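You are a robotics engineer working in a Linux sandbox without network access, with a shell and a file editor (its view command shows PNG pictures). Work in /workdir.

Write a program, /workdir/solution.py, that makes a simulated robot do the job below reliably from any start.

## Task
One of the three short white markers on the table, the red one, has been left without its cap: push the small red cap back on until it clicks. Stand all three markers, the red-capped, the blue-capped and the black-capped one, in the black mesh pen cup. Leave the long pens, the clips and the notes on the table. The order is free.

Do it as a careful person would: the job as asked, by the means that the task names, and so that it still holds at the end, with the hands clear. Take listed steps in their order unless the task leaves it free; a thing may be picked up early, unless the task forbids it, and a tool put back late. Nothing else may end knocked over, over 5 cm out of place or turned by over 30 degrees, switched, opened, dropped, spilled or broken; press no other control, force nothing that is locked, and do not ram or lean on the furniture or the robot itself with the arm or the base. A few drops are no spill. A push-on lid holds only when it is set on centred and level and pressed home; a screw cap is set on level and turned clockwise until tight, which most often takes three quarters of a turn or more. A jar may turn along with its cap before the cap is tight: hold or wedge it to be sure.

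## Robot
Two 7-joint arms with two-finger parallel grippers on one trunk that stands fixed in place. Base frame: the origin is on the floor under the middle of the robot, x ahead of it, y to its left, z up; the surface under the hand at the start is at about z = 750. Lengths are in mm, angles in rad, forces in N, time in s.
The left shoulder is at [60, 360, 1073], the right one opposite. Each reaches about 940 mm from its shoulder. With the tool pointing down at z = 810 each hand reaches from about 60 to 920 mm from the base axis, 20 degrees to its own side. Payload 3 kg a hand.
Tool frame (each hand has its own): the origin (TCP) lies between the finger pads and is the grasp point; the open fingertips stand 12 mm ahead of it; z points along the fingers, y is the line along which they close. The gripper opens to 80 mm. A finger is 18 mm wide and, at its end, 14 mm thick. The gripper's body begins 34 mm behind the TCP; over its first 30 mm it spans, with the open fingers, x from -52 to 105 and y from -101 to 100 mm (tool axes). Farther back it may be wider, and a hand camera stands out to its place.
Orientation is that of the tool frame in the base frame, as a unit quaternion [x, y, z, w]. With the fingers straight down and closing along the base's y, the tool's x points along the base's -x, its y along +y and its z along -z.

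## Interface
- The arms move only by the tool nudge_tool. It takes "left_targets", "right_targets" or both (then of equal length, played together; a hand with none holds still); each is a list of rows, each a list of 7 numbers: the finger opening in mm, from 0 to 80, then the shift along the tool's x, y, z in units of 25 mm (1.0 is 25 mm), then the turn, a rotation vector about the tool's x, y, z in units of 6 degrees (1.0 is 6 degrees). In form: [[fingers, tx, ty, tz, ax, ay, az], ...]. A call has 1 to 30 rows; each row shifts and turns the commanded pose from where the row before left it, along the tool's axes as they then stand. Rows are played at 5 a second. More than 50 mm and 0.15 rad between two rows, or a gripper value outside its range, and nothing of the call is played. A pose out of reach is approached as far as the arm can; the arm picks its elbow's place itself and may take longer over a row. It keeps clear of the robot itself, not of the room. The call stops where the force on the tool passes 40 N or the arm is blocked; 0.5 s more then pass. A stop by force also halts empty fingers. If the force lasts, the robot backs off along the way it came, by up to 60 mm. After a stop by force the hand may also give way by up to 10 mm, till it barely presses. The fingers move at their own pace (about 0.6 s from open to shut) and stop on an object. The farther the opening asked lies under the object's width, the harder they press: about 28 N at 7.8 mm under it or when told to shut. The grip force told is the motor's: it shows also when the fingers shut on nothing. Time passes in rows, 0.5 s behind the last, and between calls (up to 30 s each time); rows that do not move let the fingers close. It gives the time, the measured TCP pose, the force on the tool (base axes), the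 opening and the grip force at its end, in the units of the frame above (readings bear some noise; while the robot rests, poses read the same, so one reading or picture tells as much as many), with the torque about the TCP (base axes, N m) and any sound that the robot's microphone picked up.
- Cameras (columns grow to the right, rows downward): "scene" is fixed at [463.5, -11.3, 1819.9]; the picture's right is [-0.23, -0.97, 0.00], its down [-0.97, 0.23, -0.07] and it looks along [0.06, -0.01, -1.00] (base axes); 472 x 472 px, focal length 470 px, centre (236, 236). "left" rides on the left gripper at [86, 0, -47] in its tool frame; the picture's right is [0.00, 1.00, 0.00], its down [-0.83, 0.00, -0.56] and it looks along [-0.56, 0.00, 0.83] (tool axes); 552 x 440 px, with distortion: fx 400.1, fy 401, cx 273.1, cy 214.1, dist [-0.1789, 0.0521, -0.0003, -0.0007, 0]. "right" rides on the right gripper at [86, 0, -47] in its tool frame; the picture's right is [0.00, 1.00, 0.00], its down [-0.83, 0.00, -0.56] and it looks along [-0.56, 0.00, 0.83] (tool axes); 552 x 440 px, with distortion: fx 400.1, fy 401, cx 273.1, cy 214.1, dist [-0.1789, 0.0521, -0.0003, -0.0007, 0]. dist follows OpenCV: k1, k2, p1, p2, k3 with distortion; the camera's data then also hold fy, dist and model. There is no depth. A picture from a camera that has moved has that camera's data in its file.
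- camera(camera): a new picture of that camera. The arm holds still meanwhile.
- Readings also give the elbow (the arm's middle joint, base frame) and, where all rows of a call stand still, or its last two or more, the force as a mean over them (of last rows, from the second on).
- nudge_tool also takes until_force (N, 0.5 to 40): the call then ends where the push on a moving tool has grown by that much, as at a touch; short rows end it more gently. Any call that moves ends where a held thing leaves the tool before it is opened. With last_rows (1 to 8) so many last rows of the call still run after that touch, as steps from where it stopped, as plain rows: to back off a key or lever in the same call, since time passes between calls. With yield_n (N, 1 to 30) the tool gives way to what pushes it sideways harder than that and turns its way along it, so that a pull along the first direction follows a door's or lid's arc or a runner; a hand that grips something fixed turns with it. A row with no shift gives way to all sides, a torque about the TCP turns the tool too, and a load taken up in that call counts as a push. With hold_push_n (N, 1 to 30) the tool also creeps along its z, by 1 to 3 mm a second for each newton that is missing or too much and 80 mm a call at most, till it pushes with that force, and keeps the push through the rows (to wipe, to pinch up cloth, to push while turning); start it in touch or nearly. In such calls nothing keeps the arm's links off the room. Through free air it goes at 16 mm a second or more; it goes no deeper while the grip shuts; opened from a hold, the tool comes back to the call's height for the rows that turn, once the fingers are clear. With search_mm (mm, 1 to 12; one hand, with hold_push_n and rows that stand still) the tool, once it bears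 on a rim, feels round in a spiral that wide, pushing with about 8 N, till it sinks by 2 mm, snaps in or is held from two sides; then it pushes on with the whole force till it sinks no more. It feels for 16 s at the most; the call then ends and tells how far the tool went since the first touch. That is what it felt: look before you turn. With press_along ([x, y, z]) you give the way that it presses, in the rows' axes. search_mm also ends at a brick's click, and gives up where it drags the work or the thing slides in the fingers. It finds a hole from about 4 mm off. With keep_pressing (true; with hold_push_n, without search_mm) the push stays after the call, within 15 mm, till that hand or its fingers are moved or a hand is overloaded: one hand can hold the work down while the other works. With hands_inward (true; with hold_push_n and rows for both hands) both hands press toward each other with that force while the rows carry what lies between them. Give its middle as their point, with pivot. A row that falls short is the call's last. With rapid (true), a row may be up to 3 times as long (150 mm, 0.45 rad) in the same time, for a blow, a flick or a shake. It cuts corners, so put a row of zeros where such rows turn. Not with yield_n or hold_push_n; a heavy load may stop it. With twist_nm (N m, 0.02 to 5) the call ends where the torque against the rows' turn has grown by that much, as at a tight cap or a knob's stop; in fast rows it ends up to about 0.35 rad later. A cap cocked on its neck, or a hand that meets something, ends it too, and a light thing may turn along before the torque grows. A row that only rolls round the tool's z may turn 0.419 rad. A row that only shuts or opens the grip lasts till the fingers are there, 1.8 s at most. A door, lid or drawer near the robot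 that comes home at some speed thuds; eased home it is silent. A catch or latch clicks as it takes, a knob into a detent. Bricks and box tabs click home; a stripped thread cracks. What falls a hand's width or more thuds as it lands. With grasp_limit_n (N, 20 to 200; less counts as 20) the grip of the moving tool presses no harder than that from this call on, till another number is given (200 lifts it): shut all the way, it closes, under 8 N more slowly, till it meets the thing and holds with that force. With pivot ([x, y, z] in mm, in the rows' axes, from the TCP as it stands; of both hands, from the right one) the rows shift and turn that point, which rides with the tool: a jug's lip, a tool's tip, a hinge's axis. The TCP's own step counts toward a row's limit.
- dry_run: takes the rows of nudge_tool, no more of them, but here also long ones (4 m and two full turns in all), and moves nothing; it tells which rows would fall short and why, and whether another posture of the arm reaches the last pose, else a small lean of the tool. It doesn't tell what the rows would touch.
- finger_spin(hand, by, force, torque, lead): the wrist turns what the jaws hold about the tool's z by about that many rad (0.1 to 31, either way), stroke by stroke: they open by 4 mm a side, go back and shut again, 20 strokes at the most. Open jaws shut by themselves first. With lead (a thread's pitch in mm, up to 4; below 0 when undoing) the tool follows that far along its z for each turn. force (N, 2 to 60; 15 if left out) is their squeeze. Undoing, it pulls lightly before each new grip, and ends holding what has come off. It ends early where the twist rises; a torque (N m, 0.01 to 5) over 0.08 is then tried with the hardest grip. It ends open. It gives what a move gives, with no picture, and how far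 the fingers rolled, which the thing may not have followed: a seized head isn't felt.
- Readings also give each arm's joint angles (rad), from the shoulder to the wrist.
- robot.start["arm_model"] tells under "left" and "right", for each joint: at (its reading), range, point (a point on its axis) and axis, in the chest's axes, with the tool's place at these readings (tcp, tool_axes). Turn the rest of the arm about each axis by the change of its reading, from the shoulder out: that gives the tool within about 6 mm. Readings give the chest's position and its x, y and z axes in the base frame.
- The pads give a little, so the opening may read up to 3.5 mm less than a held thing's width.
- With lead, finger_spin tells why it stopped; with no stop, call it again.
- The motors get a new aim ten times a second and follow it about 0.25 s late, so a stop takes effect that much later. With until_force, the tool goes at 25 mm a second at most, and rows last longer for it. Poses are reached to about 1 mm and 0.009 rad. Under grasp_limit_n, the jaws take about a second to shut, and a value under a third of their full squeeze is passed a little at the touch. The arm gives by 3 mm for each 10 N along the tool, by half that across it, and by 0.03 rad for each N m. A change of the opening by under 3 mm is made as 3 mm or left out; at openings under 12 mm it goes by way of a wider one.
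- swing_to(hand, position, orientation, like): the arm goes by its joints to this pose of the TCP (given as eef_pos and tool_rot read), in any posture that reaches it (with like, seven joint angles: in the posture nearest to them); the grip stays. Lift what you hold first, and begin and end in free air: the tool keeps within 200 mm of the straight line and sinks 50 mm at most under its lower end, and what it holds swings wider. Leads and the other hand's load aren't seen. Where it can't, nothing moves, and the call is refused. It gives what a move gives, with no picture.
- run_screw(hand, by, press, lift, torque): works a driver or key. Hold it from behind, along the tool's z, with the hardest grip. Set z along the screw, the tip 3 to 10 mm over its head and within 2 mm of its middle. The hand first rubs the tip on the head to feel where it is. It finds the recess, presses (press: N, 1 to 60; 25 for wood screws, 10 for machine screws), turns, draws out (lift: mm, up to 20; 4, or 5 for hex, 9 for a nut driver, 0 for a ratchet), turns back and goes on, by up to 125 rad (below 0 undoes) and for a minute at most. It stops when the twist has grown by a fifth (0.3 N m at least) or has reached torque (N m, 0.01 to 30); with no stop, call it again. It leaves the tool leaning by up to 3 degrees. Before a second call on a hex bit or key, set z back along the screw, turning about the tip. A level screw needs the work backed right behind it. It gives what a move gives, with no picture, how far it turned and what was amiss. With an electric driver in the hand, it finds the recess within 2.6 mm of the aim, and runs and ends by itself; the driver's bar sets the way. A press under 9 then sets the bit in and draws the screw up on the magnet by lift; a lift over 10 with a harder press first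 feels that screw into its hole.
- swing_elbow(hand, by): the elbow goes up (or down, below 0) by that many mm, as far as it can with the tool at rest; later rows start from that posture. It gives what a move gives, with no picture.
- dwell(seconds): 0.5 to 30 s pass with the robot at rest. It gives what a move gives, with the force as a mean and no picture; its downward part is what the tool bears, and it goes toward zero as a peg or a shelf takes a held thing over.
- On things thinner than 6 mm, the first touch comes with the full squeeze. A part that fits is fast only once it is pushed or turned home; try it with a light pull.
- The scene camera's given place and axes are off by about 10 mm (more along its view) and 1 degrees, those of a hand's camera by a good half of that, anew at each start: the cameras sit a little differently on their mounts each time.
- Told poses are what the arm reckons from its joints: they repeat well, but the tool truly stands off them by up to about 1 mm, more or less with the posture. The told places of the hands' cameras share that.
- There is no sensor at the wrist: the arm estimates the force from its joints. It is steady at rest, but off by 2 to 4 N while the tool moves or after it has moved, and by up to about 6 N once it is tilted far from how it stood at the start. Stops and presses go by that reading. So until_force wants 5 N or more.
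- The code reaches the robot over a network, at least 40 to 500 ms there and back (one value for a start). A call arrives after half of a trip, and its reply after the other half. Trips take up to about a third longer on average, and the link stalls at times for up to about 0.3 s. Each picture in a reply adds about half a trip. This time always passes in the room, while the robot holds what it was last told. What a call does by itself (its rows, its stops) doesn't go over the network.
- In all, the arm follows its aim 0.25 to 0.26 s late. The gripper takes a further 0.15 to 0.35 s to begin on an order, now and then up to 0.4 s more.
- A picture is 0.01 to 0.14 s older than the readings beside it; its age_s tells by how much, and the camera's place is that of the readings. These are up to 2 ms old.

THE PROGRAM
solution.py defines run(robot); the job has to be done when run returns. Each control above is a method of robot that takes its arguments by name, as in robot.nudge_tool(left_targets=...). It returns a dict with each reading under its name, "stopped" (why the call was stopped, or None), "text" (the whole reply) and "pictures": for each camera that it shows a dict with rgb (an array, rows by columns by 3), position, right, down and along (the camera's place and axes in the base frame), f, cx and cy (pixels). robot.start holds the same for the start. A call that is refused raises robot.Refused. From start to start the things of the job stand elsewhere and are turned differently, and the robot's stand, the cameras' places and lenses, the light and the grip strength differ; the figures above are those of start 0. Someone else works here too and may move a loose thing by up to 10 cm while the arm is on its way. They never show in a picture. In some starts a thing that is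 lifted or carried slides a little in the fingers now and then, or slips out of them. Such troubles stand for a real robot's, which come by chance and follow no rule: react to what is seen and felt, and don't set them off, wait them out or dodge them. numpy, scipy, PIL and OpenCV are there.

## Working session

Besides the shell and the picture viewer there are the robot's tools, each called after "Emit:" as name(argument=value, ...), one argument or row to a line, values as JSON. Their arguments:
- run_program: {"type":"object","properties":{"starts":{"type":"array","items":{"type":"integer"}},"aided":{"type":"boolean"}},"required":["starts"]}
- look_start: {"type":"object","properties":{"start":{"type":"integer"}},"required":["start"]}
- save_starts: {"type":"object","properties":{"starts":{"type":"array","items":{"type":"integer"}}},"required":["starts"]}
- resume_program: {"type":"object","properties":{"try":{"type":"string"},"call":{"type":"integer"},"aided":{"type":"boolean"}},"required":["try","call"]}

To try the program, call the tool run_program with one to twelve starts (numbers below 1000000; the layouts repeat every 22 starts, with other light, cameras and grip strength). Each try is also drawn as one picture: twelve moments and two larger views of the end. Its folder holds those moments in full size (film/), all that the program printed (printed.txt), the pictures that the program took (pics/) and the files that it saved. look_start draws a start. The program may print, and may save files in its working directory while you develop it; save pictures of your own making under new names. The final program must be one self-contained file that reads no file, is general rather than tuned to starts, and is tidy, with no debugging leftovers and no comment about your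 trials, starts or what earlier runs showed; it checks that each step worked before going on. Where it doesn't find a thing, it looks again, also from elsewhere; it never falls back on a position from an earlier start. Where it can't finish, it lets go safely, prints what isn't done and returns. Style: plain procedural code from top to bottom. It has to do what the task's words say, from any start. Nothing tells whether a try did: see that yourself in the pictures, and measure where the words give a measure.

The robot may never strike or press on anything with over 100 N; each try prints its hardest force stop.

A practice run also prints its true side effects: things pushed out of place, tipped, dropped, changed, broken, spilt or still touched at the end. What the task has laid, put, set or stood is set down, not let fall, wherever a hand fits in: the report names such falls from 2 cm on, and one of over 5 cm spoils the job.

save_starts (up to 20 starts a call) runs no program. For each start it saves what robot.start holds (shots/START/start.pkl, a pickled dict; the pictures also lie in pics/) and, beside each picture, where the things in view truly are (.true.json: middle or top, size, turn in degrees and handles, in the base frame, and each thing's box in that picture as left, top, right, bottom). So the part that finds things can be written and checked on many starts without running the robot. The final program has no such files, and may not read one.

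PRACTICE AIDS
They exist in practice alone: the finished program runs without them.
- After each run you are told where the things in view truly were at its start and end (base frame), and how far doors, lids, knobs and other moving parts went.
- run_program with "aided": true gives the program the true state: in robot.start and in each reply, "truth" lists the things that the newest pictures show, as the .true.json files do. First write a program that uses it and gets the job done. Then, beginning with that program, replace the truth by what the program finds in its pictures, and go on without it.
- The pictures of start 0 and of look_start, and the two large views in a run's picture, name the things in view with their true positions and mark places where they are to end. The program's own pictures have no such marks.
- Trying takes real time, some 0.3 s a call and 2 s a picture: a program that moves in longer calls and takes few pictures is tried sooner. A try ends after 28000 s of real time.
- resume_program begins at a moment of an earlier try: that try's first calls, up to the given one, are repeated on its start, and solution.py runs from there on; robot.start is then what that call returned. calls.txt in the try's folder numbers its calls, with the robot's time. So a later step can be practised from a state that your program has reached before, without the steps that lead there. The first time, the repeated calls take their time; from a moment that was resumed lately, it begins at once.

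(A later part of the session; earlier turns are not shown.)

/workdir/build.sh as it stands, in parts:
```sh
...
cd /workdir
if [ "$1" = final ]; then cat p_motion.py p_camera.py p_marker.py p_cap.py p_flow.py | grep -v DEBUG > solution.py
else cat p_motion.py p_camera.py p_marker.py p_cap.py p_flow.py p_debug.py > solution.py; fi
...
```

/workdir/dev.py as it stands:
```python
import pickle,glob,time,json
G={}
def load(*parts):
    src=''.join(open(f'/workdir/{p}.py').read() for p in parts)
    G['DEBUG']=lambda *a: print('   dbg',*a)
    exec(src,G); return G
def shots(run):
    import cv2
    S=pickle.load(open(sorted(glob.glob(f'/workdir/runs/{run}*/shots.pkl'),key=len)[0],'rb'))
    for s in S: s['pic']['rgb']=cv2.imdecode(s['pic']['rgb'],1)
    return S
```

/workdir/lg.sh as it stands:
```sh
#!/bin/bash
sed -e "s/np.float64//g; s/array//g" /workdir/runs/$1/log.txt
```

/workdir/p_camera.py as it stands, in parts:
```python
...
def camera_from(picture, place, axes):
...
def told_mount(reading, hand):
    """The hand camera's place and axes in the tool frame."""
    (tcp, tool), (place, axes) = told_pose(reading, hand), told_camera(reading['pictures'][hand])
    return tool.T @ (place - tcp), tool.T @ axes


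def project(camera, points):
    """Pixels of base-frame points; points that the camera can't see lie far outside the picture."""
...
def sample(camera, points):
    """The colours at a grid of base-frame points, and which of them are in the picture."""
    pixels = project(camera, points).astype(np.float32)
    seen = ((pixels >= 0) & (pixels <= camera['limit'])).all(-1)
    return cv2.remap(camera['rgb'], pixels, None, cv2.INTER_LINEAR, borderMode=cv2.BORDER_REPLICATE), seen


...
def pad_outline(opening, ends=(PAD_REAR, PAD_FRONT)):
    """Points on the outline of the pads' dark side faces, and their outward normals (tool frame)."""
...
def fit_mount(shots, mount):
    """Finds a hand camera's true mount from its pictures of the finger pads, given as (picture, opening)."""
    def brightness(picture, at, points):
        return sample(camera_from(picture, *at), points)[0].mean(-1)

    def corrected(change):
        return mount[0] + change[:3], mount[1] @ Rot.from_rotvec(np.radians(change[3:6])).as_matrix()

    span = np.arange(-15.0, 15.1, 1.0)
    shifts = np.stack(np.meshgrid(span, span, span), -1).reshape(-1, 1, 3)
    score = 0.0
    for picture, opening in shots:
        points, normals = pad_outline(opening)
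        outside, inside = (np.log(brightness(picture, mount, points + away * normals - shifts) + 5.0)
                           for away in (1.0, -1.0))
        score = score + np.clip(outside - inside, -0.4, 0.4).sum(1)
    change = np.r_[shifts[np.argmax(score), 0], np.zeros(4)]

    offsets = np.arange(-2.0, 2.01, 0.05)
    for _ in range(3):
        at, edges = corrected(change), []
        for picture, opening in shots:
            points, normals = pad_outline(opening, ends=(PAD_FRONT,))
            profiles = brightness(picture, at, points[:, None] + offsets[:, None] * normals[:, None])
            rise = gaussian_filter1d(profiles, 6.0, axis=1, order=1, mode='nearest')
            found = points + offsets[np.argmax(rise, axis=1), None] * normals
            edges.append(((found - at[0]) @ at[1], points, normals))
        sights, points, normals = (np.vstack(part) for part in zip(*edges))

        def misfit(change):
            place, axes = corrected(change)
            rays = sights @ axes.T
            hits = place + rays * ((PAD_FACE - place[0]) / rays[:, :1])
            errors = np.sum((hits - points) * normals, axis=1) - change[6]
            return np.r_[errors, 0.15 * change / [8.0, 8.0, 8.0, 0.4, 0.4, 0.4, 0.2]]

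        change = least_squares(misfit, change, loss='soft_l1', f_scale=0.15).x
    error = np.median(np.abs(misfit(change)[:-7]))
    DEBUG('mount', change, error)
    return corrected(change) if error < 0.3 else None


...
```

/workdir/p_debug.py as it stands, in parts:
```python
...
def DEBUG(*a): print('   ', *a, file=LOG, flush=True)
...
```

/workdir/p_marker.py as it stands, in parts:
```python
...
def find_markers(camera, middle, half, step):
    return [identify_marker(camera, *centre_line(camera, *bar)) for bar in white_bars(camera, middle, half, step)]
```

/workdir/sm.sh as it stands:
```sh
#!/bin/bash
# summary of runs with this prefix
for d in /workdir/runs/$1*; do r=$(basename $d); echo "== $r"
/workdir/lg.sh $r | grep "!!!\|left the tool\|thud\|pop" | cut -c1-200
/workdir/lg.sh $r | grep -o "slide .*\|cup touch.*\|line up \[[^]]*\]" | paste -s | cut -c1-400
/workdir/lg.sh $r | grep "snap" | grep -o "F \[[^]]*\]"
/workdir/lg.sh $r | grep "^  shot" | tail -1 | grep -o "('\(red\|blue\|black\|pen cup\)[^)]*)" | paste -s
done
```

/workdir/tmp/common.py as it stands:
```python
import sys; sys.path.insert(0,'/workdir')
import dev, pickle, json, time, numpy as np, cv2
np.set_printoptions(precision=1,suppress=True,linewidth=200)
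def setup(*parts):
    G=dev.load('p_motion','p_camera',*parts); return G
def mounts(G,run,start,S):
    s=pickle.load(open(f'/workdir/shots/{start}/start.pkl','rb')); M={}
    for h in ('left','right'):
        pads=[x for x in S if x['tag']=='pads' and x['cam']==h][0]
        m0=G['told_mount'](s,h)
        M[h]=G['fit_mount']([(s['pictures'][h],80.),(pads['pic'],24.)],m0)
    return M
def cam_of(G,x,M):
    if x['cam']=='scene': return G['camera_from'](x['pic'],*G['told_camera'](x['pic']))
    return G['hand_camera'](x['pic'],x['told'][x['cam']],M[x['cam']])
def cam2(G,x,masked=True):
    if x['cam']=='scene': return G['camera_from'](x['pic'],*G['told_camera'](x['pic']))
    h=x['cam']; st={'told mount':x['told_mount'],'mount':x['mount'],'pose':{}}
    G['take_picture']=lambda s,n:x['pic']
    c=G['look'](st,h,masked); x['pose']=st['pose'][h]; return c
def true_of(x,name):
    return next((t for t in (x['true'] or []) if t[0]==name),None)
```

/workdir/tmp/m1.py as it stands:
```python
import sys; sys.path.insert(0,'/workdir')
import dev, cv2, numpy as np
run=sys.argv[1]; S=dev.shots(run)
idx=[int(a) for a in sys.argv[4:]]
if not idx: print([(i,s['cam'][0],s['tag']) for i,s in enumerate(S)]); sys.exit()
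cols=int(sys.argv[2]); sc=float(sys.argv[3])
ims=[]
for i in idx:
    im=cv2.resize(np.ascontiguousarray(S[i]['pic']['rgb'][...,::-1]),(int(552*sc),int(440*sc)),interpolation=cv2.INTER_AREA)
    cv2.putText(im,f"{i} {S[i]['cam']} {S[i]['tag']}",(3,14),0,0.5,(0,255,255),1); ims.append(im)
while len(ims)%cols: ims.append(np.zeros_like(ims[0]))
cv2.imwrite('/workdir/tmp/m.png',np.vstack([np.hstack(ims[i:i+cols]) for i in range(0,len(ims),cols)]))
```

Emit:
run_program(
  starts=[23,51,55,58],
  aided=true,
)

```text
start 23: the program ran to its end; ended at 412 s after 197 calls; force stops 0; side effects: none; picture: runs/013_start23/film.png
truly, at the start (base frame, mm): red marker middle [809.0, -155.0, 755.0], turned 15.0 degrees; pen cup middle [723.0, 290.0, 799.0], turned -37.0 degrees; blue marker middle [469.0, -134.0, 755.0], turned 0.0 degrees; black marker middle [543.0, 129.0, 755.0], turned -30.0 degrees; gel pen middle [638.0, -242.0, 755.0], turned 113.0 degrees; black pen button middle [685.0, -185.0, 767.0], slid to -0.0 (shut 0.0, open 7.0); medium pink clip jaw middle [654.0, -215.0, 756.0], turned to -0.0 degrees (shut 0.0, open 36.0); black pen button middle [572.0, -272.0, 756.0], slid to -0.0 (shut 0.0, open 7.0); memo note middle [607.0, -257.0, 750.0], its own corners [[588.0, -307.0, 750.0], [658.0, -276.0, 750.0], [627.0, -207.0, 750.0], [557.0, -237.0, 750.0]], 100% lying open; medium binder clip middle [653.0, -215.0, 753.0], turned 58.0 degrees; large green clip jaw middle [722.0, -260.0, 758.0], turned to -0.0 degrees (shut 0.0, open 36.0); black pen refill middle [700.0, -218.0, 756.0], slid to -0.0 (shut 0.0, open 7.0); memo note middle [696.0, -270.0, 750.0], its own corners [[735.0, -233.0, 750.0], [659.0, -231.0, 750.0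], [657.0, -307.0, 750.0], [733.0, -309.0, 750.0]], 100% lying open; upper medium pink clip handle middle [666.0, -195.0, 754.0], turned to -0.0 degrees (shut 0.0, open 163.0); upper large green clip handle middle [712.0, -233.0, 754.0], turned to -0.0 degrees (shut 0.0, open 162.0); large binder clip middle [722.0, -261.0, 754.0], turned 110.0 degrees
truly, at the end (base frame, mm): red marker middle [707.0, 285.0, 797.0], turned 149.0 degrees; pen cup middle [722.0, 291.0, 799.0], turned -38.0 degrees; blue marker middle [710.0, 306.0, 798.0], turned 147.0 degrees; black marker middle [707.0, 296.0, 798.0], turned -167.0 degrees; black pen button middle [572.0, -272.0, 756.0], slid to -0.0 (shut 0.0, open 7.0); marker cap middle [695.0, 309.0, 834.0], turned 147.0 degrees; marker cap middle [691.0, 299.0, 833.0], turned -167.0 degrees; marker cap middle [691.0, 289.0, 833.0], turned -54.0 degrees; memo note middle [607.0, -257.0, 750.0], its own corners [[588.0, -307.0, 750.0], [658.0, -276.0, 750.0], [627.0, -207.0, 750.0], [557.0, -237.0, 750.0]], 100% lying open; gel pen middle [638.0, -242.0, 755.0], turned 113.0 degrees; storage box middle [728.0, -439.0, 798.0], turned -87.0 degrees; storage box lid middle [737.0, -584.0, 827.0], turned to 182.3 degrees (shut 0.0, open 182.0); medium pink clip jaw middle [654.0, -214.0, 756.0], turned to -0.0 degrees (shut 0.0, open 36.0); medium binder clip middle [653.0, -215.0, 753.0], turned 58.0 degrees; memo note middle [696.0, -270.0, 750.0], its own corners [[735.0, -233.0, 750.0], [659.0, -231.0, 750.0], [657.0, -307.0, 750.0], [733.0, -309.0, 750.0]], 100% lying open; memo note middle [596.0, -155.0, 750.0], its own corners [[627.0, -198.0, 750.0], [640.0, -123.0, 750.0], [564.0, -111.0, 750.0], [552.0, -186.0, 750.0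]], 100% lying open
truly, parts that move: black pen button slides from 0 (shut) to 7 (open) mm: -0 at the start, -0 to -0 on the way, -0 at the end; medium pink clip jaw turns from 0 (shut) to 36 (open) degrees: -0 at the start, -0 to -0 on the way, -0 at the end; large green clip jaw turns from 0 (shut) to 36 (open) degrees: -0 at the start, -0 to -0 on the way, -0 at the end; black pen refill slides from 0 (shut) to 7 (open) mm: -0 at the start, -0 to -0 on the way, -0 at the end; upper medium pink clip handle turns from 0 (shut) to 163 (open) degrees: -0 at the start, -0 to -0 on the way, -0 at the end; upper large green clip handle turns from 0 (shut) to 162 (open) degrees: -0 at the start, -0 to -0 on the way, -0 at the end; storage box lid turns from 0 (shut) to 182 (open) degrees: 182.3 at the start, 182.3 to 182.3 on the way, 182.3 at the end; clear pen refill slides from 0 (shut) to 7 (open) mm: -0 at the start, -0 to -0 on the way, -0 at the end
Starting over: stopped in row 5 (left hand): the held thing left the tool; the commanded pose is now the measured one
All three markers are in the cup.

start 51: the program ran to its end; ended at 350 s after 156 calls; force stops 0; side effects: none; picture: runs/013_start51/film.png
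truly, at the start (base frame, mm): red marker middle [759.0, -106.0, 755.0], turned 15.0 degrees; pen cup middle [781.0, 132.0, 799.0], turned 31.0 degrees; blue marker middle [419.0, -85.0, 755.0], turned 0.0 degrees; black marker middle [493.0, 179.0, 755.0], turned -30.0 degrees; marker cap middle [513.0, 213.0, 755.0], turned -30.0 degrees; storage box middle [678.0, -389.0, 798.0], turned -87.0 degrees; large green clip jaw middle [672.0, -210.0, 758.0], turned to -0.0 degrees (shut 0.0, open 36.0); gel pen middle [588.0, -192.0, 755.0], turned 113.0 degrees; memo note middle [646.0, -220.0, 750.0], its own corners [[685.0, -184.0, 750.0], [609.0, -181.0, 750.0], [607.0, -257.0, 750.0], [683.0, -260.0, 750.0]], 100% lying open; large binder clip middle [672.0, -211.0, 754.0], turned 110.0 degrees; black pen button middle [631.0, -139.0, 768.0], slid to -0.0 (shut 0.0, open 7.0); medium pink clip jaw middle [603.0, -165.0, 756.0], turned to -0.0 degrees (shut 0.0, open 36.0); upper large green clip handle middle [662.0, -183.0, 754.0], turned to -0.0 degrees (shut 0.0, open 162.0); memo note middle [557.0, -207.0, 750.0], its own corners [[538.0, -257.0, 750.0], [607.0, -226.0, 750.0], [577.0, -157.0, 750.0], [507.0, -187.0, 750.0]], 100% lying open; black pen refill middle [650.0, -168.0, 756.0], slid to -0.0 (shut 0.0, open 7.0); lower large green clip handle middle [662.0, -183.0, 752.0], turned to -0.0 degrees (shut 0.0, open 162.0)
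truly, at the end (base frame, mm): red marker middle [761.0, 123.0, 798.0], turned 131.0 degrees; pen cup middle [780.0, 131.0, 799.0], turned 32.0 degrees; blue marker middle [768.0, 147.0, 798.0], turned 136.0 degrees; black marker middle [763.0, 136.0, 798.0], turned -174.0 degrees; black pen button middle [521.0, -221.0, 756.0], slid to -0.0 (shut 0.0, open 7.0); storage box lid middle [687.0, -534.0, 827.0], turned to 182.3 degrees (shut 0.0, open 182.0); storage box middle [678.0, -389.0, 798.0], turned -87.0 degrees; memo note middle [557.0, -207.0, 750.0], its own corners [[538.0, -257.0, 750.0], [607.0, -226.0, 750.0], [577.0, -157.0, 750.0], [507.0, -187.0, 750.0]], 100% lying open; gel pen middle [588.0, -192.0, 755.0], turned 113.0 degrees; memo note middle [646.0, -220.0, 750.0], its own corners [[685.0, -184.0, 750.0], [609.0, -181.0, 750.0], [607.0, -257.0, 750.0], [683.0, -260.0, 750.0]], 100% lying open; phone middle [540.0, -732.0, 754.0], turned 84.0 degrees; medium pink clip jaw middle [603.0, -165.0, 756.0], turned to -0.0 degrees (shut 0.0, open 36.0); medium binder clip middle [603.0, -165.0, 753.0], turned 59.0 degrees; large green clip jaw middle [672.0, -210.0, 758.0], turned to -0.0 degrees (shut 0.0, open 36.0); large binder clip middle [672.0, -211.0, 754.0], turned 110.0 degrees; pen cap middle [580.0, -119.0, 756.0], turned 84.0 degrees
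truly, parts that move: large green clip jaw turns from 0 (shut) to 36 (open) degrees: -0 at the start, -0 to -0 on the way, -0 at the end; black pen button slides from 0 (shut) to 7 (open) mm: -0 at the start, -0 to -0 on the way, -0 at the end; medium pink clip jaw turns from 0 (shut) to 36 (open) degrees: -0 at the start, -0 to -0 on the way, -0 at the end; upper large green clip handle turns from 0 (shut) to 162 (open) degrees: -0 at the start, -0 to -0 on the way, -0 at the end; black pen refill slides from 0 (shut) to 7 (open) mm: -0 at the start, -0 to -0 on the way, -0 at the end; lower large green clip handle turns from 0 (shut) to 162 (open) degrees: -0 at the start, -0 to -0 on the way, -0 at the end; storage box lid turns from 0 (shut) to 182 (open) degrees: 182.3 at the start, 182.3 to 182.3 on the way, 182.3 at the end; upper medium pink clip handle turns from 0 (shut) to 163 (open) degrees: -0 at the start, -0 to -0 on the way, -0 at the end
All three markers are in the cup.

start 55: the program ran to its end; ended at 326 s after 150 calls; force stops 0; side effects: none; picture: runs/013_start55/film.png
truly, at the start (base frame, mm): red marker middle [809.0, -106.0, 755.0], turned 15.0 degrees; pen cup middle [902.0, 219.0, 799.0], turned -52.0 degrees; blue marker middle [469.0, -85.0, 755.0], turned 0.0 degrees; black marker middle [543.0, 179.0, 755.0], turned -30.0 degrees; black pen button middle [571.0, -222.0, 756.0], slid to -0.0 (shut 0.0, open 7.0); gel pen middle [638.0, -192.0, 755.0], turned 113.0 degrees; memo note middle [607.0, -207.0, 750.0], its own corners [[588.0, -257.0, 750.0], [657.0, -226.0, 750.0], [627.0, -157.0, 750.0], [557.0, -187.0, 750.0]], 100% lying open; black pen button middle [681.0, -138.0, 767.0], slid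 to -0.0 (shut 0.0, open 7.0); medium pink clip jaw middle [654.0, -165.0, 756.0], turned to -0.0 degrees (shut 0.0, open 36.0); pen cap middle [629.0, -123.0, 757.0], turned -94.0 degrees; medium binder clip middle [653.0, -165.0, 753.0], turned 58.0 degrees; marker cap middle [563.0, 213.0, 755.0], turned -30.0 degrees; upper medium pink clip handle middle [666.0, -145.0, 754.0], turned to -0.0 degrees (shut 0.0, open 163.0); memo note middle [643.0, -131.0, 751.0], its own corners [[679.0, -90.0, 751.0], [603.0, -95.0, 751.0], [608.0, -170.0, 756.0], [683.0, -166.0, 750.0]], 100% lying open; lower medium pink clip handle middle [665.0, -145.0, 752.0], turned to -0.0 degrees (shut 0.0, open 163.0); memo note middle [596.0, -104.0, 750.0], its own corners [[628.0, -147.0, 750.0], [639.0, -72.0, 750.0], [564.0, -61.0, 750.0], [553.0, -136.0, 750.0]], 100% lying open
truly, at the end (base frame, mm): red marker middle [885.0, 204.0, 797.0], turned 149.0 degrees; pen cup middle [898.0, 216.0, 799.0], turned -47.0 degrees; blue marker middle [901.0, 223.0, 788.0], turned 132.0 degrees; black marker middle [882.0, 217.0, 797.0], turned -145.0 degrees; black pen button middle [571.0, -222.0, 756.0], slid to -0.0 (shut 0.0, open 7.0); storage box lid middle [737.0, -534.0, 827.0], turned to 182.3 degrees (shut 0.0, open 182.0); memo note middle [607.0, -207.0, 750.0], its own corners [[588.0, -257.0, 750.0], [657.0, -226.0, 750.0], [627.0, -157.0, 750.0], [557.0, -187.0, 750.0]], 100% lying open; storage box middle [728.0, -389.0, 798.0], turned -87.0 degrees; gel pen middle [638.0, -192.0, 755.0], turned 113.0 degrees; phone middle [590.0, -732.0, 754.0], turned 84.0 degrees; memo note middle [696.0, -220.0, 750.0], its own corners [[735.0, -184.0, 750.0], [659.0, -181.0, 750.0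], [657.0, -257.0, 750.0], [733.0, -260.0, 750.0]], 100% lying open; medium pink clip jaw middle [654.0, -165.0, 756.0], turned to -0.0 degrees (shut 0.0, open 36.0); medium binder clip middle [653.0, -165.0, 753.0], turned 58.0 degrees
truly, parts that move: black pen button slides from 0 (shut) to 7 (open) mm: -0 at the start, -0 to -0 on the way, -0 at the end; medium pink clip jaw turns from 0 (shut) to 36 (open) degrees: -0 at the start, -0 to -0 on the way, -0 at the end; upper medium pink clip handle turns from 0 (shut) to 163 (open) degrees: -0 at the start, -0 to -0 on the way, -0 at the end; lower medium pink clip handle turns from 0 (shut) to 163 (open) degrees: -0 at the start, -0 to -0 on the way, -0 at the end; black pen refill slides from 0 (shut) to 7 (open) mm: -0 at the start, -0 to -0 on the way, -0 at the end; storage box lid turns from 0 (shut) to 182 (open) degrees: 182.3 at the start, 182.3 to 182.3 on the way, 182.3 at the end; clear pen button slides from 0 (shut) to 7 (open) mm: -0 at the start, -0 to -0 on the way, -0 at the end; clear pen refill slides from 0 (shut) to 7 (open) mm: -0 at the start, -0 to -0 on the way, -0 at the end
All three markers are in the cup.

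start 58: the program ran to its end; ended at 326 s after 160 calls; force stops 0; side effects: none; picture: runs/013_start58/film.png
truly, at the start (base frame, mm): red marker middle [809.0, -205.0, 755.0], turned 15.0 degrees; pen cup middle [672.0, 29.0, 799.0], turned -167.0 degrees; blue marker middle [469.0, -184.0, 755.0], turned 0.0 degrees; black marker middle [543.0, 79.0, 755.0], turned -30.0 degrees; black pen button middle [572.0, -322.0, 756.0], slid to -0.0 (shut 0.0, open 7.0); memo note middle [607.0, -307.0, 750.0], its own corners [[588.0, -357.0, 750.0], [657.0, -326.0, 750.0], [627.0, -257.0, 750.0], [557.0, -287.0, 750.0]], 100% lying open; gel pen middle [638.0, -292.0, 755.0], turned 113.0 degrees; medium pink clip jaw middle [654.0, -265.0, 756.0], turned to -0.0 degrees (shut 0.0, open 36.0); medium binder clip middle [653.0, -265.0, 753.0], turned 58.0 degrees; black pen button middle [683.0, -237.0, 767.0], slid to -0.0 (shut 0.0, open 7.0); pen cap middle [630.0, -219.0, 756.0], turned 84.0 degrees; memo note middle [696.0, -320.0, 750.0], its own corners [[735.0, -283.0, 750.0], [659.0, -281.0, 750.0], [657.0, -357.0, 750.0], [733.0, -359.0, 750.0]], 100% lying open; upper medium pink clip handle middle [666.0, -245.0, 754.0], turned to -0.0 degrees (shut 0.0, open 163.0); memo note middle [643.0, -233.0, 751.0], its own corners [[679.0, -192.0, 751.0], [603.0, -197.0, 751.0], [608.0, -273.0, 756.0], [684.0, -268.0, 750.0]], 100% lying open; lower medium pink clip handle middle [666.0, -245.0, 752.0], turned to -0.0 degrees (shut 0.0, open 163.0); memo note middle [596.0, -204.0, 750.0], its own corners [[628.0, -248.0, 750.0], [640.0, -173.0, 750.0], [564.0, -161.0, 750.0], [553.0, -236.0, 750.0]], 100% lying open
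truly, at the end (base frame, mm): red marker middle [653.0, 25.0, 798.0], turned 124.0 degrees; pen cup middle [672.0, 29.0, 799.0], turned -167.0 degrees; blue marker middle [666.0, 45.0, 797.0], turned 128.0 degrees; black marker middle [658.0, 35.0, 797.0], turned 172.0 degrees; black pen button middle [572.0, -322.0, 756.0], slid to -0.0 (shut 0.0, open 7.0); memo note middle [607.0, -307.0, 750.0], its own corners [[588.0, -357.0, 750.0], [657.0, -326.0, 750.0], [627.0, -257.0, 750.0], [557.0, -287.0, 750.0]], 100% lying open; gel pen middle [638.0, -292.0, 755.0], turned 113.0 degrees; medium pink clip jaw middle [654.0, -265.0, 756.0], turned to -0.0 degrees (shut 0.0, open 36.0); memo note middle [596.0, -204.0, 750.0], its own corners [[628.0, -248.0, 750.0], [640.0, -173.0, 750.0], [564.0, -161.0, 750.0], [553.0, -236.0, 750.0]], 100% lying open; medium binder clip middle [653.0, -265.0, 753.0], turned 58.0 degrees; pen cap middle [630.0, -219.0, 756.0], turned 84.0 degrees; storage box middle [728.0, -489.0, 798.0], turned -87.0 degrees; memo note middle [643.0, -233.0, 751.0], its own corners [[679.0, -192.0, 751.0], [603.0, -197.0, 751.0], [608.0, -273.0, 756.0], [684.0, -268.0, 750.0]], 100% lying open; memo note middle [696.0, -320.0, 750.0], its own corners [[735.0, -283.0, 750.0], [659.0, -281.0, 750.0], [657.0, -357.0, 750.0], [733.0, -359.0, 750.0]], 100% lying open; upper medium pink clip handle middle [666.0, -245.0, 754.0], turned to -0.0 degrees (shut 0.0, open 163.0); lower medium pink clip handle middle [666.0, -245.0, 752.0], turned to -0.0 degrees (shut 0.0, open 163.0)
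truly, parts that move: black pen button slides from 0 (shut) to 7 (open) mm: -0 at the start, -0 to -0 on the way, -0 at the end; medium pink clip jaw turns from 0 (shut) to 36 (open) degrees: -0 at the start, -0 to -0 on the way, -0 at the end; upper medium pink clip handle turns from 0 (shut) to 163 (open) degrees: -0 at the start, -0 to -0 on the way, -0 at the end; lower medium pink clip handle turns from 0 (shut) to 163 (open) degrees: -0 at the start, -0 to -0 on the way, -0 at the end; black pen refill slides from 0 (shut) to 7 (open) mm: -0 at the start, -0 to -0 on the way, -0 at the end; clear pen refill slides from 0 (shut) to 7 (open) mm: -0 at the start, -0 to -0 on the way, -0 at the end; small pink clip jaw turns from 0 (shut) to 36 (open) degrees: -0 at the start, -0 to -0 on the way, -0 at the end; upper small pink clip handle turns from 0 (shut) to 165 (open) degrees: -0 at the start, -0 to -0 on the way, -0 at the end
All three markers are in the cup.
```

```bash
cd /workdir && ./sm.sh 013; ./lg.sh 013_start55 | grep -B1 -A8 "cup touch" | cut -c1-330 | grep -v "^    cup \[\|park" | head -60
```

```text
== 013_start23
240.1 meet<push_cap_on l [506.8 -16.1 889.5] e [  25.6 -103.1  -45.7] 98.0 F [1.0, 0.7, -1.3] w [(0.0, 34.3), (8.9, 45.3)] q7 -0.682 thud stopped in row 5 (left hand): the held thing left the tool; th
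    !!! setback stopped in row 5 (left hand): the held thing left the tool; the commanded pose is now the measured one
slide -0.75	cup touch True [-3.2  0.3  1.6]	slide -1.25	cup touch True [-1.3 -0.1  0.1]	line up [-4.8  2.   3.3]	line up [-0.5 -0.5  0.5]	slide -0.5	cup touch True [-0.7  0.4 -0.2]
F [-1.8, 5.0, 5.9]
('red', [707, 285, 797], 149.0, 26)	('pen cup', [722, 291, 799], -38.0, 0)	('blue', [710, 306, 798], 147.0, 23)	('black', [707, 296, 798], -167.0, 24)
== 013_start51
slide 5.5	cup touch True [-2.1  0.7  1.4]	slide 5.0	cup touch True [-1.3  1.   1.2]	line up [ 6.5 -1.  -2.4]	line up [ 0.  -0.3  1.4]	line up [0.8 0.6 0.8]	line up [ 0.  -0.6 -0.4]	slide 5.5	cup touch True [-1.4  0.2  0.9]
F [0.2, 8.6, 10.2]
('red', [761, 123, 798], 131.0, 22)	('pen cup', [780, 131, 799], 32.0, 0)	('blue', [768, 147, 798], 136.0, 24)	('black', [763, 136, 798], -174.0, 23)
== 013_start55
slide -0.25	cup touch True [-3.8  0.2  3.5]	slide -0.5	cup touch True [-1.4  0.7  1.2]	line up [-3.8 -1.6 -1.7]	line up [ 0.2 -0.5  0.2]	slide -2.5	cup touch True [-3.6 -0.5  0.7]
F [-4.6, 5.7, 10.0]
('red', [885, 204, 797], 149.0, 27)	('pen cup', [898, 216, 799], -47.0, 0)	('blue', [901, 223, 788], 132.0, 49)	('black', [882, 217, 797], -145.0, 26)
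== 013_start58
slide 1.25	cup touch True [-0.4  0.7  0.5]	slide 0.0	cup touch True [ 0.2  1.  -0.8]	line up [-1.5 -1.9 -0.4]	line up [-0.5 -0.5  0.8]	slide -0.25	cup touch True [-0.8 -1.  -0.5]
F [-4.4, 8.6, 9.9]
('red', [653, 25, 798], 124.0, 24)	('pen cup', [672, 29, 799], -167.0, 0)	('blue', [666, 45, 797], 128.0, 26)	('black', [658, 35, 797], 172.0, 26)
89.5 feel<stand_in_cup l [887.3 219.2 849.7] e [ 0.4  0.  19. ] 0.1 F [-1.3, 0.4, 0.5] w [(9.3, 27.3), (29.8, 0.0)] q7 -3.203  stopped in row 7 (left hand): the force on the tool changed by as much as w
    cup touch True [-3.8  0.2  3.5]
  shot 8 left stand_in_cup [('red', [809, -106, 755], 15.0, 90), ('pen cup', [902, 219, 799], -52.0, 0), ('blue', [469, -85, 755], 0.0, 90), ('black', [897, 219, 800], -167.0, 11), ('cap', [889, 219, 838], -167.0, 11)]
90.9 set_fingers<stand_in_cup l [887.3 219.1 849.7] e [-0.7  1.9  0.1] 0.2 F [-1.3, 0.6, 0.3] w [(15.4, 0.1), (29.8, 0.2)] q7 -3.203  
92.5 stand_in_cup l [886.8 218.4 894.4] e [-0.5 -0.7 -0.3] 0.0 F [-2.4, -0.1, 1.3] w [(15.4, 0.0), (29.8, 0.0)] q7 -3.197  
  shot 9 scene survey [('red', [809, -106, 755], 15.0, 90), ('pen cup', [902, 219, 799], -52.0, 0), ('blue', [469, -85, 755], 0.0, 90), ('black', [886, 220, 797], -165.0, 25)]
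105.0 hover_over_cup<search_cup l [856.7 227.1 971.5] e [ 0.5 -0.2 -0.8] 0.2 F [-1.2, -1.4, 0.8] w [(15.4, 0.1), (29.8, 0.0)] q7 -3.255  
  shot 10 left hover_over_cup<search_cup [('red', [809, -106, 755], 15.0, 90), ('pen cup', [902, 219, 799], -52.0, 0), ('blue', [469, -85, 755], 0.0, 90), ('black', [886, 220, 797], -165.0, 25), ('cap', [870, 222, 833], -165.0, 25)]
--
169.8 feel<stand_in_cup l [892.  227.8 847.4] e [ 0.3 -0.8 16.9] 0.4 F [-0.5, -0.5, -0.3] w [(9.3, 26.4), (29.8, 0.0)] q7 -2.857  stopped in row 11 (left hand): the force on the tool changed by as much as 
    cup touch True [-1.4  0.7  1.2]
  shot 15 left stand_in_cup [('red', [809, -106, 755], 15.0, 90), ('pen cup', [902, 219, 799], -52.0, 0), ('blue', [904, 226, 799], 145.0, 14), ('black', [886, 220, 797], -165.0, 25), ('cap', [895, 228, 837], 145.0, 14), ('cap', [870, 222, 833], -165.0, 25)]
171.4 set_fingers<stand_in_cup l [891.9 227.7 847.4] e [-0.7  1.5  0.2] 0.1 F [-0.5, -0.4, -0.2] w [(15.4, 0.0), (29.8, 0.0)] q7 -2.857  
173.0 stand_in_cup l [892.6 228.1 891.9] e [ 0.7  0.4 -0.5] 0.2 F [-1.5, -0.7, 0.4] w [(15.4, 0.1), (29.8, 0.2)] q7 -2.854  
  shot 16 scene survey [('red', [809, -106, 755], 15.0, 90), ('pen cup', [902, 219, 799], -52.0, 0), ('blue', [893, 230, 796], 148.0, 29), ('black', [886, 220, 797], -165.0, 25)]
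185.6 hover_over_cup<search_cup l [862.3 233.8 971.1] e [ 1.2  1.8 -1.2] 0.2 F [-2.0, 1.0, 0.2] w [(15.4, 0.1), (29.8, 0.0)] q7 -2.721  
  shot 17 left hover_over_cup<search_cup [('red', [809, -106, 755], 15.0, 90), ('pen cup', [902, 219, 799], -52.0, 0), ('blue', [893, 230, 796], 148.0, 29), ('black', [886, 220, 797], -165.0, 25), ('cap', [870, 222, 833], -165.0, 25), ('cap', [875, 236, 830], 148.0, 29)]
--
301.2 feel<stand_in_cup l [885.1 207.  846.9] e [-0.5  0.5 12.7] 0.2 F [-2.3, -0.7, 1.9] w [(9.6, 27.4), (29.8, 0.1)] q7 -2.8  stopped in row 14 (left hand): the force on the tool changed by as much as 
    cup touch True [-3.6 -0.5  0.7]
  shot 30 left stand_in_cup [('red', [897, 206, 799], 145.0, 14), ('pen cup', [901, 220, 799], -51.0, 0), ('blue', [892, 231, 796], 139.0, 29), ('black', [886, 222, 797], -164.0, 25), ('cap', [887, 208, 837], 159.0, 15), ('cap', [869, 224, 833], -164.0, 25), ('cap', [874, 236, 830], 139.0, 29)]
302.6 set_fingers<stand_in_cup l [885.2 207.1 846.8] e [-0.8  1.4  0. ] 0.2 F [-2.1, -0.7, 1.6] w [(14.7, 0.0), (29.8, 0.1)] q7 -2.8  
304.2 stand_in_cup l [885.3 207.5 891.2] e [ 0.1  0.4 -0.6] 0.0 F [-1.7, -1.5, -0.7] w [(14.7, 0.0), (29.8, 0.1)] q7 -2.794  
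  shot 31 scene survey [('red', [885, 204, 797], 149.0, 27), ('pen cup', [898, 216, 799], -47.0, 0), ('blue', [901, 223, 788], 132.0, 49), ('black', [882, 217, 797], -145.0, 26)]
316.5 hover_over_cup<search_cup l [859.3 225.2 975.2] e [-0.8 -0.6  0.3] 0.3 F [-1.7, -0.3, -0.6] w [(14.7, 0.1), (29.8, 0.0)] q7 -2.756  
  shot 32 left hover_over_cup<search_cup [('red', [885, 204, 797], 149.0, 27), ('pen cup', [898, 216, 799], -47.0, 0), ('blue', [901, 223, 788], 132.0, 49), ('black', [882, 217, 797], -145.0, 26), ('cap', [865, 217, 832], -145.0, 26), ('cap', [867, 207, 832], 163.0, 27), ('cap', [871, 229, 813], 132.0, 49)]
```

```bash
cd /workdir && for r in 013_start51 013_start23 013_start55 013_start58; do echo == $r; ./lg.sh $r | grep "mount\|^    markers\|  shot.*pick_up_marker\|^    cap \|shot.*pick_up_cap\|rim " | cut -c1-230 | head -14; done; python3 tmp/m1.py 013_start55 3 0.9 8 15 30 10 17 32
```

```text
== 013_start51
    mount [-5.3 -2.2  3.5  0.2  0.1  0.3  0.1] 0.028594187015972494
    mount [ 0.4  1.5 19.  -2.2 -0.   0.1 -0.3] 0.07949333830919336
    rim [779.3 133.7 750. ]
    markers [('black', True, ([475.1, 145.1, 755. ]), (60.0), 0.83, True)]
  shot 5 right pick_up_marker [('red', [759, -106, 755], 15.0, 90), ('pen cup', [781, 132, 799], 31.0, 0), ('blue', [419, -85, 755], 0.0, 90), ('black', [493, 179, 755], -30.0, 90), ('cap', [513, 213, 755], -30.0, 90), ('cap', [46
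    markers [('black', True, ([466.3, 134.9, 755. ]), (60.0), 0.77, True)]
    rim [778.8 133.4 750. ]
    rim [778.2 133.4 750. ]
    markers [('blue', True, ([ 426. , -126.1,  755. ]), (89.3), 0.67, True)]
  shot 12 right pick_up_marker [('red', [759, -106, 755], 15.0, 90), ('pen cup', [781, 132, 799], 31.0, 0), ('blue', [419, -85, 755], 0.0, 90), ('black', [765, 137, 798], -175.0, 23), ('cap', [420, -45, 755], 0.0, 90), ('cap', [46
    markers [('blue', True, ([ 421.1, -136.4,  755. ]), (90.3), 0.69, True)]
    rim [779.6 133.3 750. ]
    rim [779.5 133.5 750. ]
    markers [('red', False, ([ 778.9, -147.6,  755. ]), (105.0), 0.67, True), ('red', False, ([756. , -62.8, 755. ]), (164.0), 0.17, True)]
== 013_start23
    mount [ 6.5  0.6  0.1  0.1 -0.1  0.1  0.2] 0.03814872333438646
    mount [-1.7  2.1  5.9 -0.1  0.  -0.  -0.3] 0.024086609626310818
    rim [722.3 292.5 750. ]
    markers [('black', True, ([520.4,  90.3, 755. ]), (59.9), 0.78, True)]
  shot 5 right pick_up_marker [('red', [809, -155, 755], 15.0, 90), ('pen cup', [723, 290, 799], -37.0, 0), ('blue', [469, -134, 755], 0.0, 90), ('black', [543, 129, 755], -30.0, 90), ('cap', [563, 163, 755], -30.0, 90), ('cap', [
    markers [('black', True, ([520.3,  89.8, 755. ]), (59.6), 0.72, True)]
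    rim [722.  292.8 750. ]
    rim [722.3 292.4 750. ]
    markers [('blue', True, ([ 470.1, -180.2,  755. ]), (90.0), 0.69, True)]
  shot 13 right pick_up_marker [('red', [809, -155, 755], 15.0, 90), ('pen cup', [723, 290, 799], -37.0, 0), ('blue', [469, -134, 755], 0.0, 90), ('black', [707, 295, 798], -163.0, 24), ('cap', [470, -95, 755], 0.0, 90), ('cap', [
    markers [('blue', True, ([ 469.6, -180.5,  755. ]), (89.8), 0.73, True)]
    rim [722.4 292.4 750. ]
    rim [721.8 293.8 750. ]
    markers [('red', False, ([ 821.6, -198. ,  755. ]), (105.0), 0.66, True), ('red', False, ([ 795.5, -119. ,  755. ]), (155.3), -0.01, True)]
== 013_start55
    mount [ 2.  -3.5 -4.9  0.1  0.   0.4  0.2] 0.03752986895511129
    mount [ 2.8 -3.2  2.4  0.   0.3  0.4  0.3] 0.013541798837928165
    rim [903.8 214.4 750. ]
    markers [('black', True, ([519. , 138.3, 755. ]), (59.7), 0.74, True)]
  shot 5 right pick_up_marker [('red', [809, -106, 755], 15.0, 90), ('pen cup', [902, 219, 799], -52.0, 0), ('blue', [469, -85, 755], 0.0, 90), ('black', [543, 179, 755], -30.0, 90), ('cap', [563, 213, 755], -30.0, 90), ('cap', [5
    markers [('black', True, ([519.9, 139.6, 755. ]), (60.0), 0.74, True)]
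    rim [903.9 216.9 750. ]
    rim [903.3 214.9 750. ]
    markers [('blue', True, ([ 469.6, -131.2,  755. ]), (90.0), 0.64, True)]
  shot 12 right pick_up_marker [('red', [809, -106, 755], 15.0, 90), ('pen cup', [902, 219, 799], -52.0, 0), ('blue', [469, -85, 755], 0.0, 90), ('black', [886, 220, 797], -165.0, 25), ('cap', [470, -45, 755], 0.0, 90), ('cap', [5
    markers [('blue', True, ([ 468.4, -130.6,  755. ]), (89.7), 0.73, True)]
    rim [904.2 213.  750. ]
    rim [903.8 215.5 750. ]
    markers [('red', False, ([ 819.2, -149.1,  755. ]), (104.9), 0.58, True), ('black', True, ([665.5, -10.2, 755. ]), (-12.6), 0.27, False)]
== 013_start58
    mount [  3.2   3.3 -11.6   0.   -0.   -0.2  -0.3] 0.03431763336725263
    mount [ 6.6 -1.  -9.1 -0.  -0.1  0.2 -0.1] 0.029676718365214266
    rim [674.1  27.7 750. ]
    markers [('black', True, ([517.9,  38.8, 755. ]), (60.3), 0.77, True)]
  shot 5 right pick_up_marker [('red', [809, -205, 755], 15.0, 90), ('pen cup', [672, 29, 799], -167.0, 0), ('blue', [469, -184, 755], 0.0, 90), ('black', [543, 79, 755], -30.0, 90), ('cap', [563, 113, 755], -30.0, 90), ('cap', [5
    markers [('black', True, ([520.2,  38.6, 755. ]), (60.0), 0.73, True)]
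    rim [671.9  26.4 750. ]
    rim [674.3  29.1 750. ]
    markers [('blue', True, ([ 467., -231.,  755.]), (90.0), 0.52, True)]
  shot 12 right pick_up_marker [('red', [809, -205, 755], 15.0, 90), ('pen cup', [672, 29, 799], -167.0, 0), ('blue', [469, -184, 755], 0.0, 90), ('black', [658, 35, 797], 172.0, 26), ('cap', [470, -145, 755], 0.0, 90), ('cap', [5
    markers [('blue', True, ([ 469.4, -230.9,  755. ]), (90.2), 0.78, True)]
    rim [674.1  27.8 750. ]
    rim [674.   28.4 750. ]
    markers [('red', False, ([ 818.8, -249.5,  755. ]), (105.0), 0.52, True), ('black', True, ([ 662.9, -109.1,  755. ]), (-14.2), 0.3, False), ('red', False, ([ 793.7, -169.6,  755. ]), (155.9), -0.14, True), ('black', True, ([ 7
```

View /workdir/tmp/m.png

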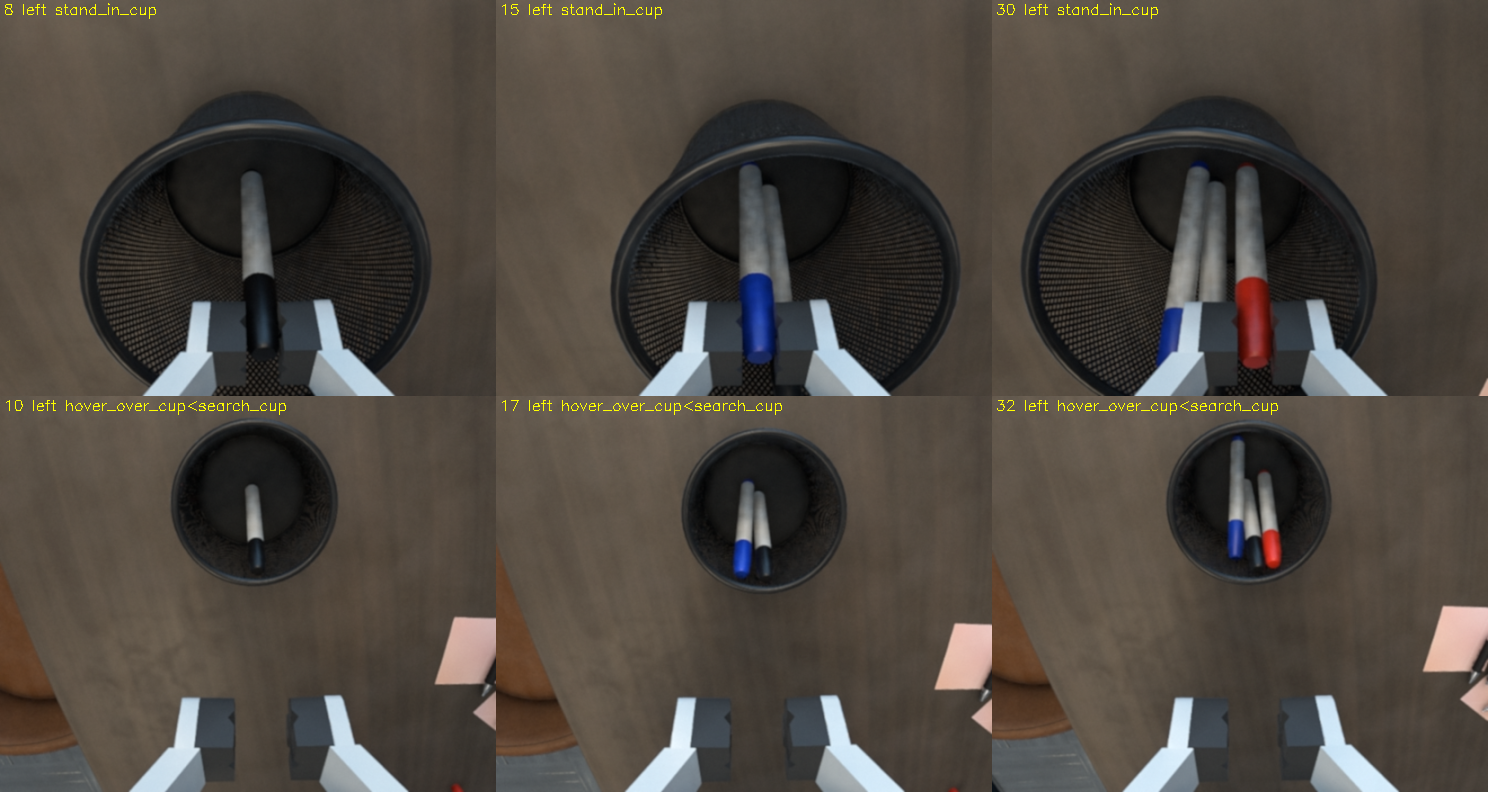

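Emit:
save_starts(
  starts=[51],
)

```text
shots/51: start.pkl, pics/000_scene.true.json, pics/000_right.true.json, pics/000_left.true.json
```

```bash
cd /workdir/tmp && cat > t_cal.py <<'EOF'
from common import *
G=setup(); globals().update(G)
run,start=sys.argv[1:3]; S=dev.shots(run); s=pickle.load(open(f'/workdir/shots/{start}/start.pkl','rb'))
ims=[]
for h,i in (('left',0),('right',1)):
    m0=told_mount(s,h); shots=[(s['pictures'][h],80.),(S[i]['pic'],24.)]
    M=fit_mount(shots,m0); row=[]
    for pic,o in shots:
        im=cv2.resize(np.ascontiguousarray(pic['rgb'][...,::-1]),None,fx=2,fy=2,interpolation=cv2.INTER_CUBIC)
        for m,c in ((m0,(0,0,255)),(M,(0,255,0))):
            for p in project(camera_from(pic,*m),pad_outline(o)[0]): cv2.circle(im,tuple(int(v) for v in p*2+1),2,c,-1)
        row.append(im[560:] if o==80 else im[560:,300:800])
    ims.append(np.hstack(row))
cv2.imwrite('m.png',np.vstack(ims))
EOF
python3 t_cal.py 013_start51 51
```

```text
   dbg mount [-5.3 -2.2  3.5  0.2  0.1  0.3  0.1] 0.028594187015972494
   dbg mount [ 0.4  1.5 19.  -2.2 -0.   0.1 -0.3] 0.07949333830919336
```

View /workdir/tmp/m.png

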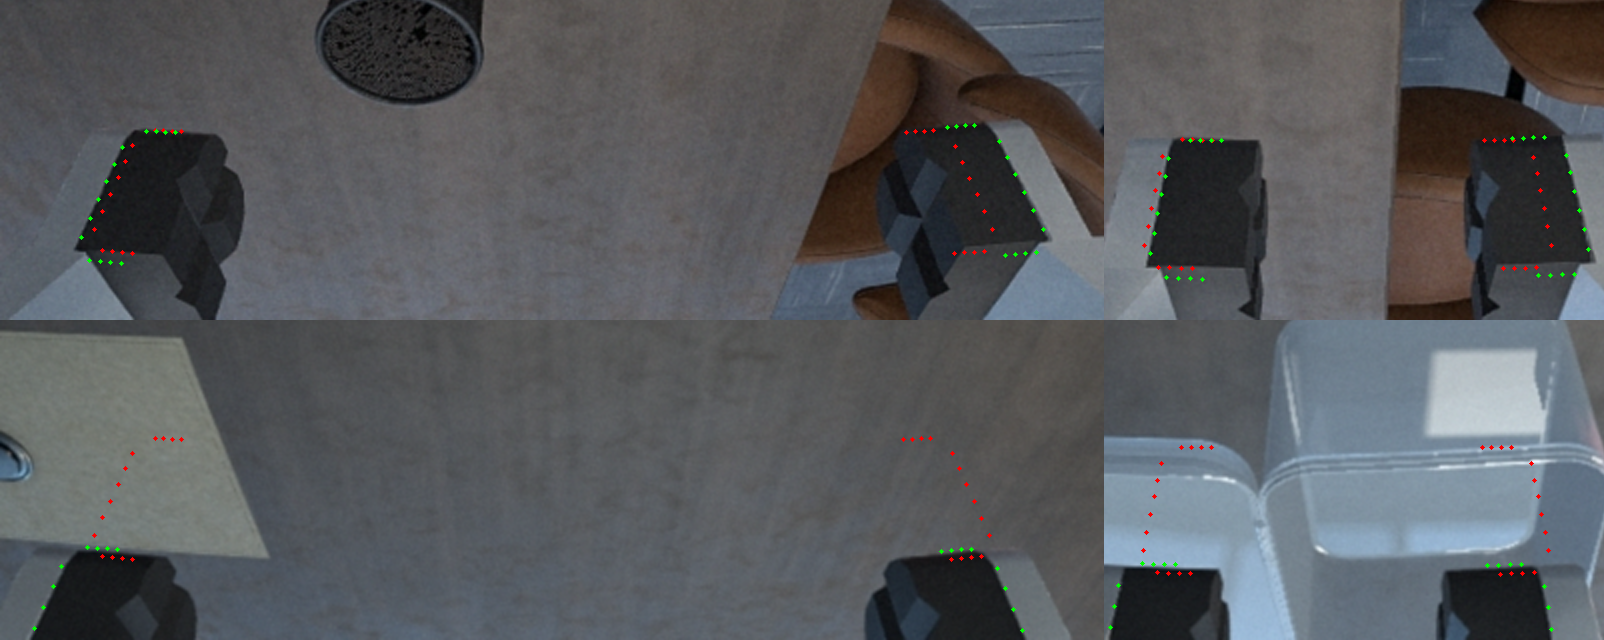

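```bash
cd /workdir && ls runs/013_start51/pics | head -5; python3 - <<'EOF'
s=open('p_camera.py').read()
def rep(a,b):
    global s
    assert s.count(a)==1,(s.count(a),a)
    s=s.replace(a,b)
rep("""        return sample(camera_from(picture, *at), points)[0].mean(-1)
""","""        colours, seen = sample(camera_from(picture, *at), points)
        return np.where(seen, colours.mean(-1), np.nan)
""")
rep("""    span = np.arange(-15.0, 15.1, 1.0)
    shifts = np.stack(np.meshgrid(span, span, span), -1).reshape(-1, 1, 3)
    score = 0.0
    for picture, opening in shots:
        points, normals = pad_outline(opening)
        outside, inside = (np.log(brightness(picture, mount, points + away * normals - shifts) + 5.0)
                           for away in (1.0, -1.0))
        score = score + np.clip(outside - inside, -0.4, 0.4).sum(1)
    change = np.r_[shifts[np.argmax(score), 0], np.zeros(4)]
""","""    span = np.arange(-22.0, 22.1, 1.0)
    shifts = np.stack(np.meshgrid(span, span, span), -1).reshape(-1, 3)
    score = 0.0
    for picture, opening in shots:
        for point, normal in zip(*pad_outline(opening)):
            outside, inside = (brightness(picture, mount, (point + away * normal - shifts).reshape(len(span), -1, 3))
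                               for away in (1.0, -1.0))
            score = score + np.nan_to_num(np.clip(np.log((outside + 5.0) / (inside + 5.0)), -0.4, 0.4), nan=0.1)
    change = np.r_[shifts[np.argmax(score)], np.zeros(4)]
""")
rep("""            edges.append(((found - at[0]) @ at[1], points, normals))
""","""            seen = np.isfinite(profiles).all(1)
            edges.append(((found[seen] - at[0]) @ at[1], points[seen], normals[seen]))
""")
rep("""    error = np.median(np.abs(misfit(change)[:-7]))
    DEBUG('mount', change, error)
    return corrected(change) if error < 0.3 else None
""","""    close = np.abs(misfit(change)[:-7]) < 0.3
    DEBUG('mount', change, close.sum(), len(close))
    return corrected(change) if close.sum() > max(12, 0.6 * len(close)) else None
""")
open('p_camera.py','w').write(s)
EOF
cd tmp; cat > t_cal2.py <<'EOF'
from common import *
import glob
from PIL import Image
G=setup('p_marker','p_cap'); globals().update(G)
for run in sys.argv[1:]:
    S=dev.shots(run); print(run); M={}
    for h,i in (('left',0),('right',1)):
        f=f'/workdir/runs/{run}/pics/000_{h}'
        try: d=json.load(open(f+'.json')); d['rgb']=np.array(Image.open(f+'.png').convert('RGB')); pic0=dict(S[i]['pic'],rgb=d['rgb'])
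        except FileNotFoundError: pic0=pickle.load(open(f"/workdir/shots/{run.split('start')[1]}/start.pkl",'rb'))['pictures'][h]
        t0=time.time(); M[h]=fit_mount([(pic0,80.),(S[i]['pic'],24.)],S[i]['told_mount'][h])
    G['DEBUG'],dbg=(lambda *a:None),G['DEBUG']
    for tag,MM in (('old',None),('new',M)):
        E=[]
        for x in S[:30]:
            if x['tag'].startswith(('search_marker','pick_up_marker')):
                cam=cam2(G,dict(x,mount=MM or x['mount'])); hit=cam['place']+cam['axes'][:,2]*(755-cam['place'][2])/cam['axes'][2,2]
                for m in find_markers(cam,hit,100,1.):
                    t=true_of(x,m['colour']+' marker')
                    if m['fit']>0.3 and m['whole'] and t: E.append((m['rear']+45.5*m['direction']-t[1])[:2])
        print('  ',tag,np.linalg.norm(E,axis=1).round(1))
    G['DEBUG']=dbg
print(time.time()-t0)
EOF
python3 t_cal2.py 013_start51 012_start11 012_start14 011_start0 013_start58 013_start23
```

```text
000_left.json
000_left.png
000_right.json
000_right.png
000_scene.json
013_start51
   dbg mount [-5.3 -2.2  3.5  0.2  0.1  0.3  0.1] 39 40
   dbg mount [-0.7  1.6 16.   0.  -0.1  0.1 -0.1] 30 30
   old [7.8 6.1 8.7 6.2 8.5 6. ]
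   new [1.7 1.2 2.7 0.9 2.4 0.3]
012_start11
   dbg mount [-2.8  0.1  2.5  0.1  0.4  0.1 -0.3] 36 40
   dbg mount [-3.3  0.1  7.  -0.   0.8 -0.4 -0.5] 40 40
   old [2.1 1.4 0.6 0.9 1.4 1.2 0.5 1.5]
   new [1.9 1.6 0.5 1.  1.3 1.1 0.5 1.4]
012_start14
   dbg mount [-6.   0.8  2.6  0.   0.5 -0.1  0.2] 40 40
   dbg mount [1.2 0.7 7.9 0.  0.2 0.  0. ] 40 40
   old [1.9 2.2 2.5 2.5 1.7 1.1]
   new [1.8 2.3 2.4 2.6 1.6 1.2]
011_start0
   dbg mount [ 0.8 -2.1 -1.7  0.   0.2  0.2  0.2] 40 40
   dbg mount [ 2.5 -8.   2.5  0.1 -0.1  0.9 -0.5] 40 40
   old [0.5 1.9 0.8 1.9 1.  1.1]
   new [0.5 1.9 0.8 1.9 1.  1.1]
013_start58
   dbg mount [  3.4   3.3 -11.7   0.   -0.   -0.2  -0.3] 40 40
   dbg mount [ 6.7 -1.1 -9.2 -0.  -0.1  0.2 -0.1] 40 40
   old [2.6 1.1 2.5 1.5 2.1 1.3]
   new [2.8 1.  2.7 1.3 2.2 1.2]
013_start23
   dbg mount [ 6.7  0.7  0.1  0.1 -0.1  0.1  0.3] 37 40
   dbg mount [-1.5  2.1  5.8 -0.1  0.  -0.  -0.2] 40 40
   old [0.6 0.3 1.3 1.4 1.3 0.6 2.1]
   new [0.5 0.4 1.3 1.3 1.2 0.6 2. ]
3.0134589672088623
```

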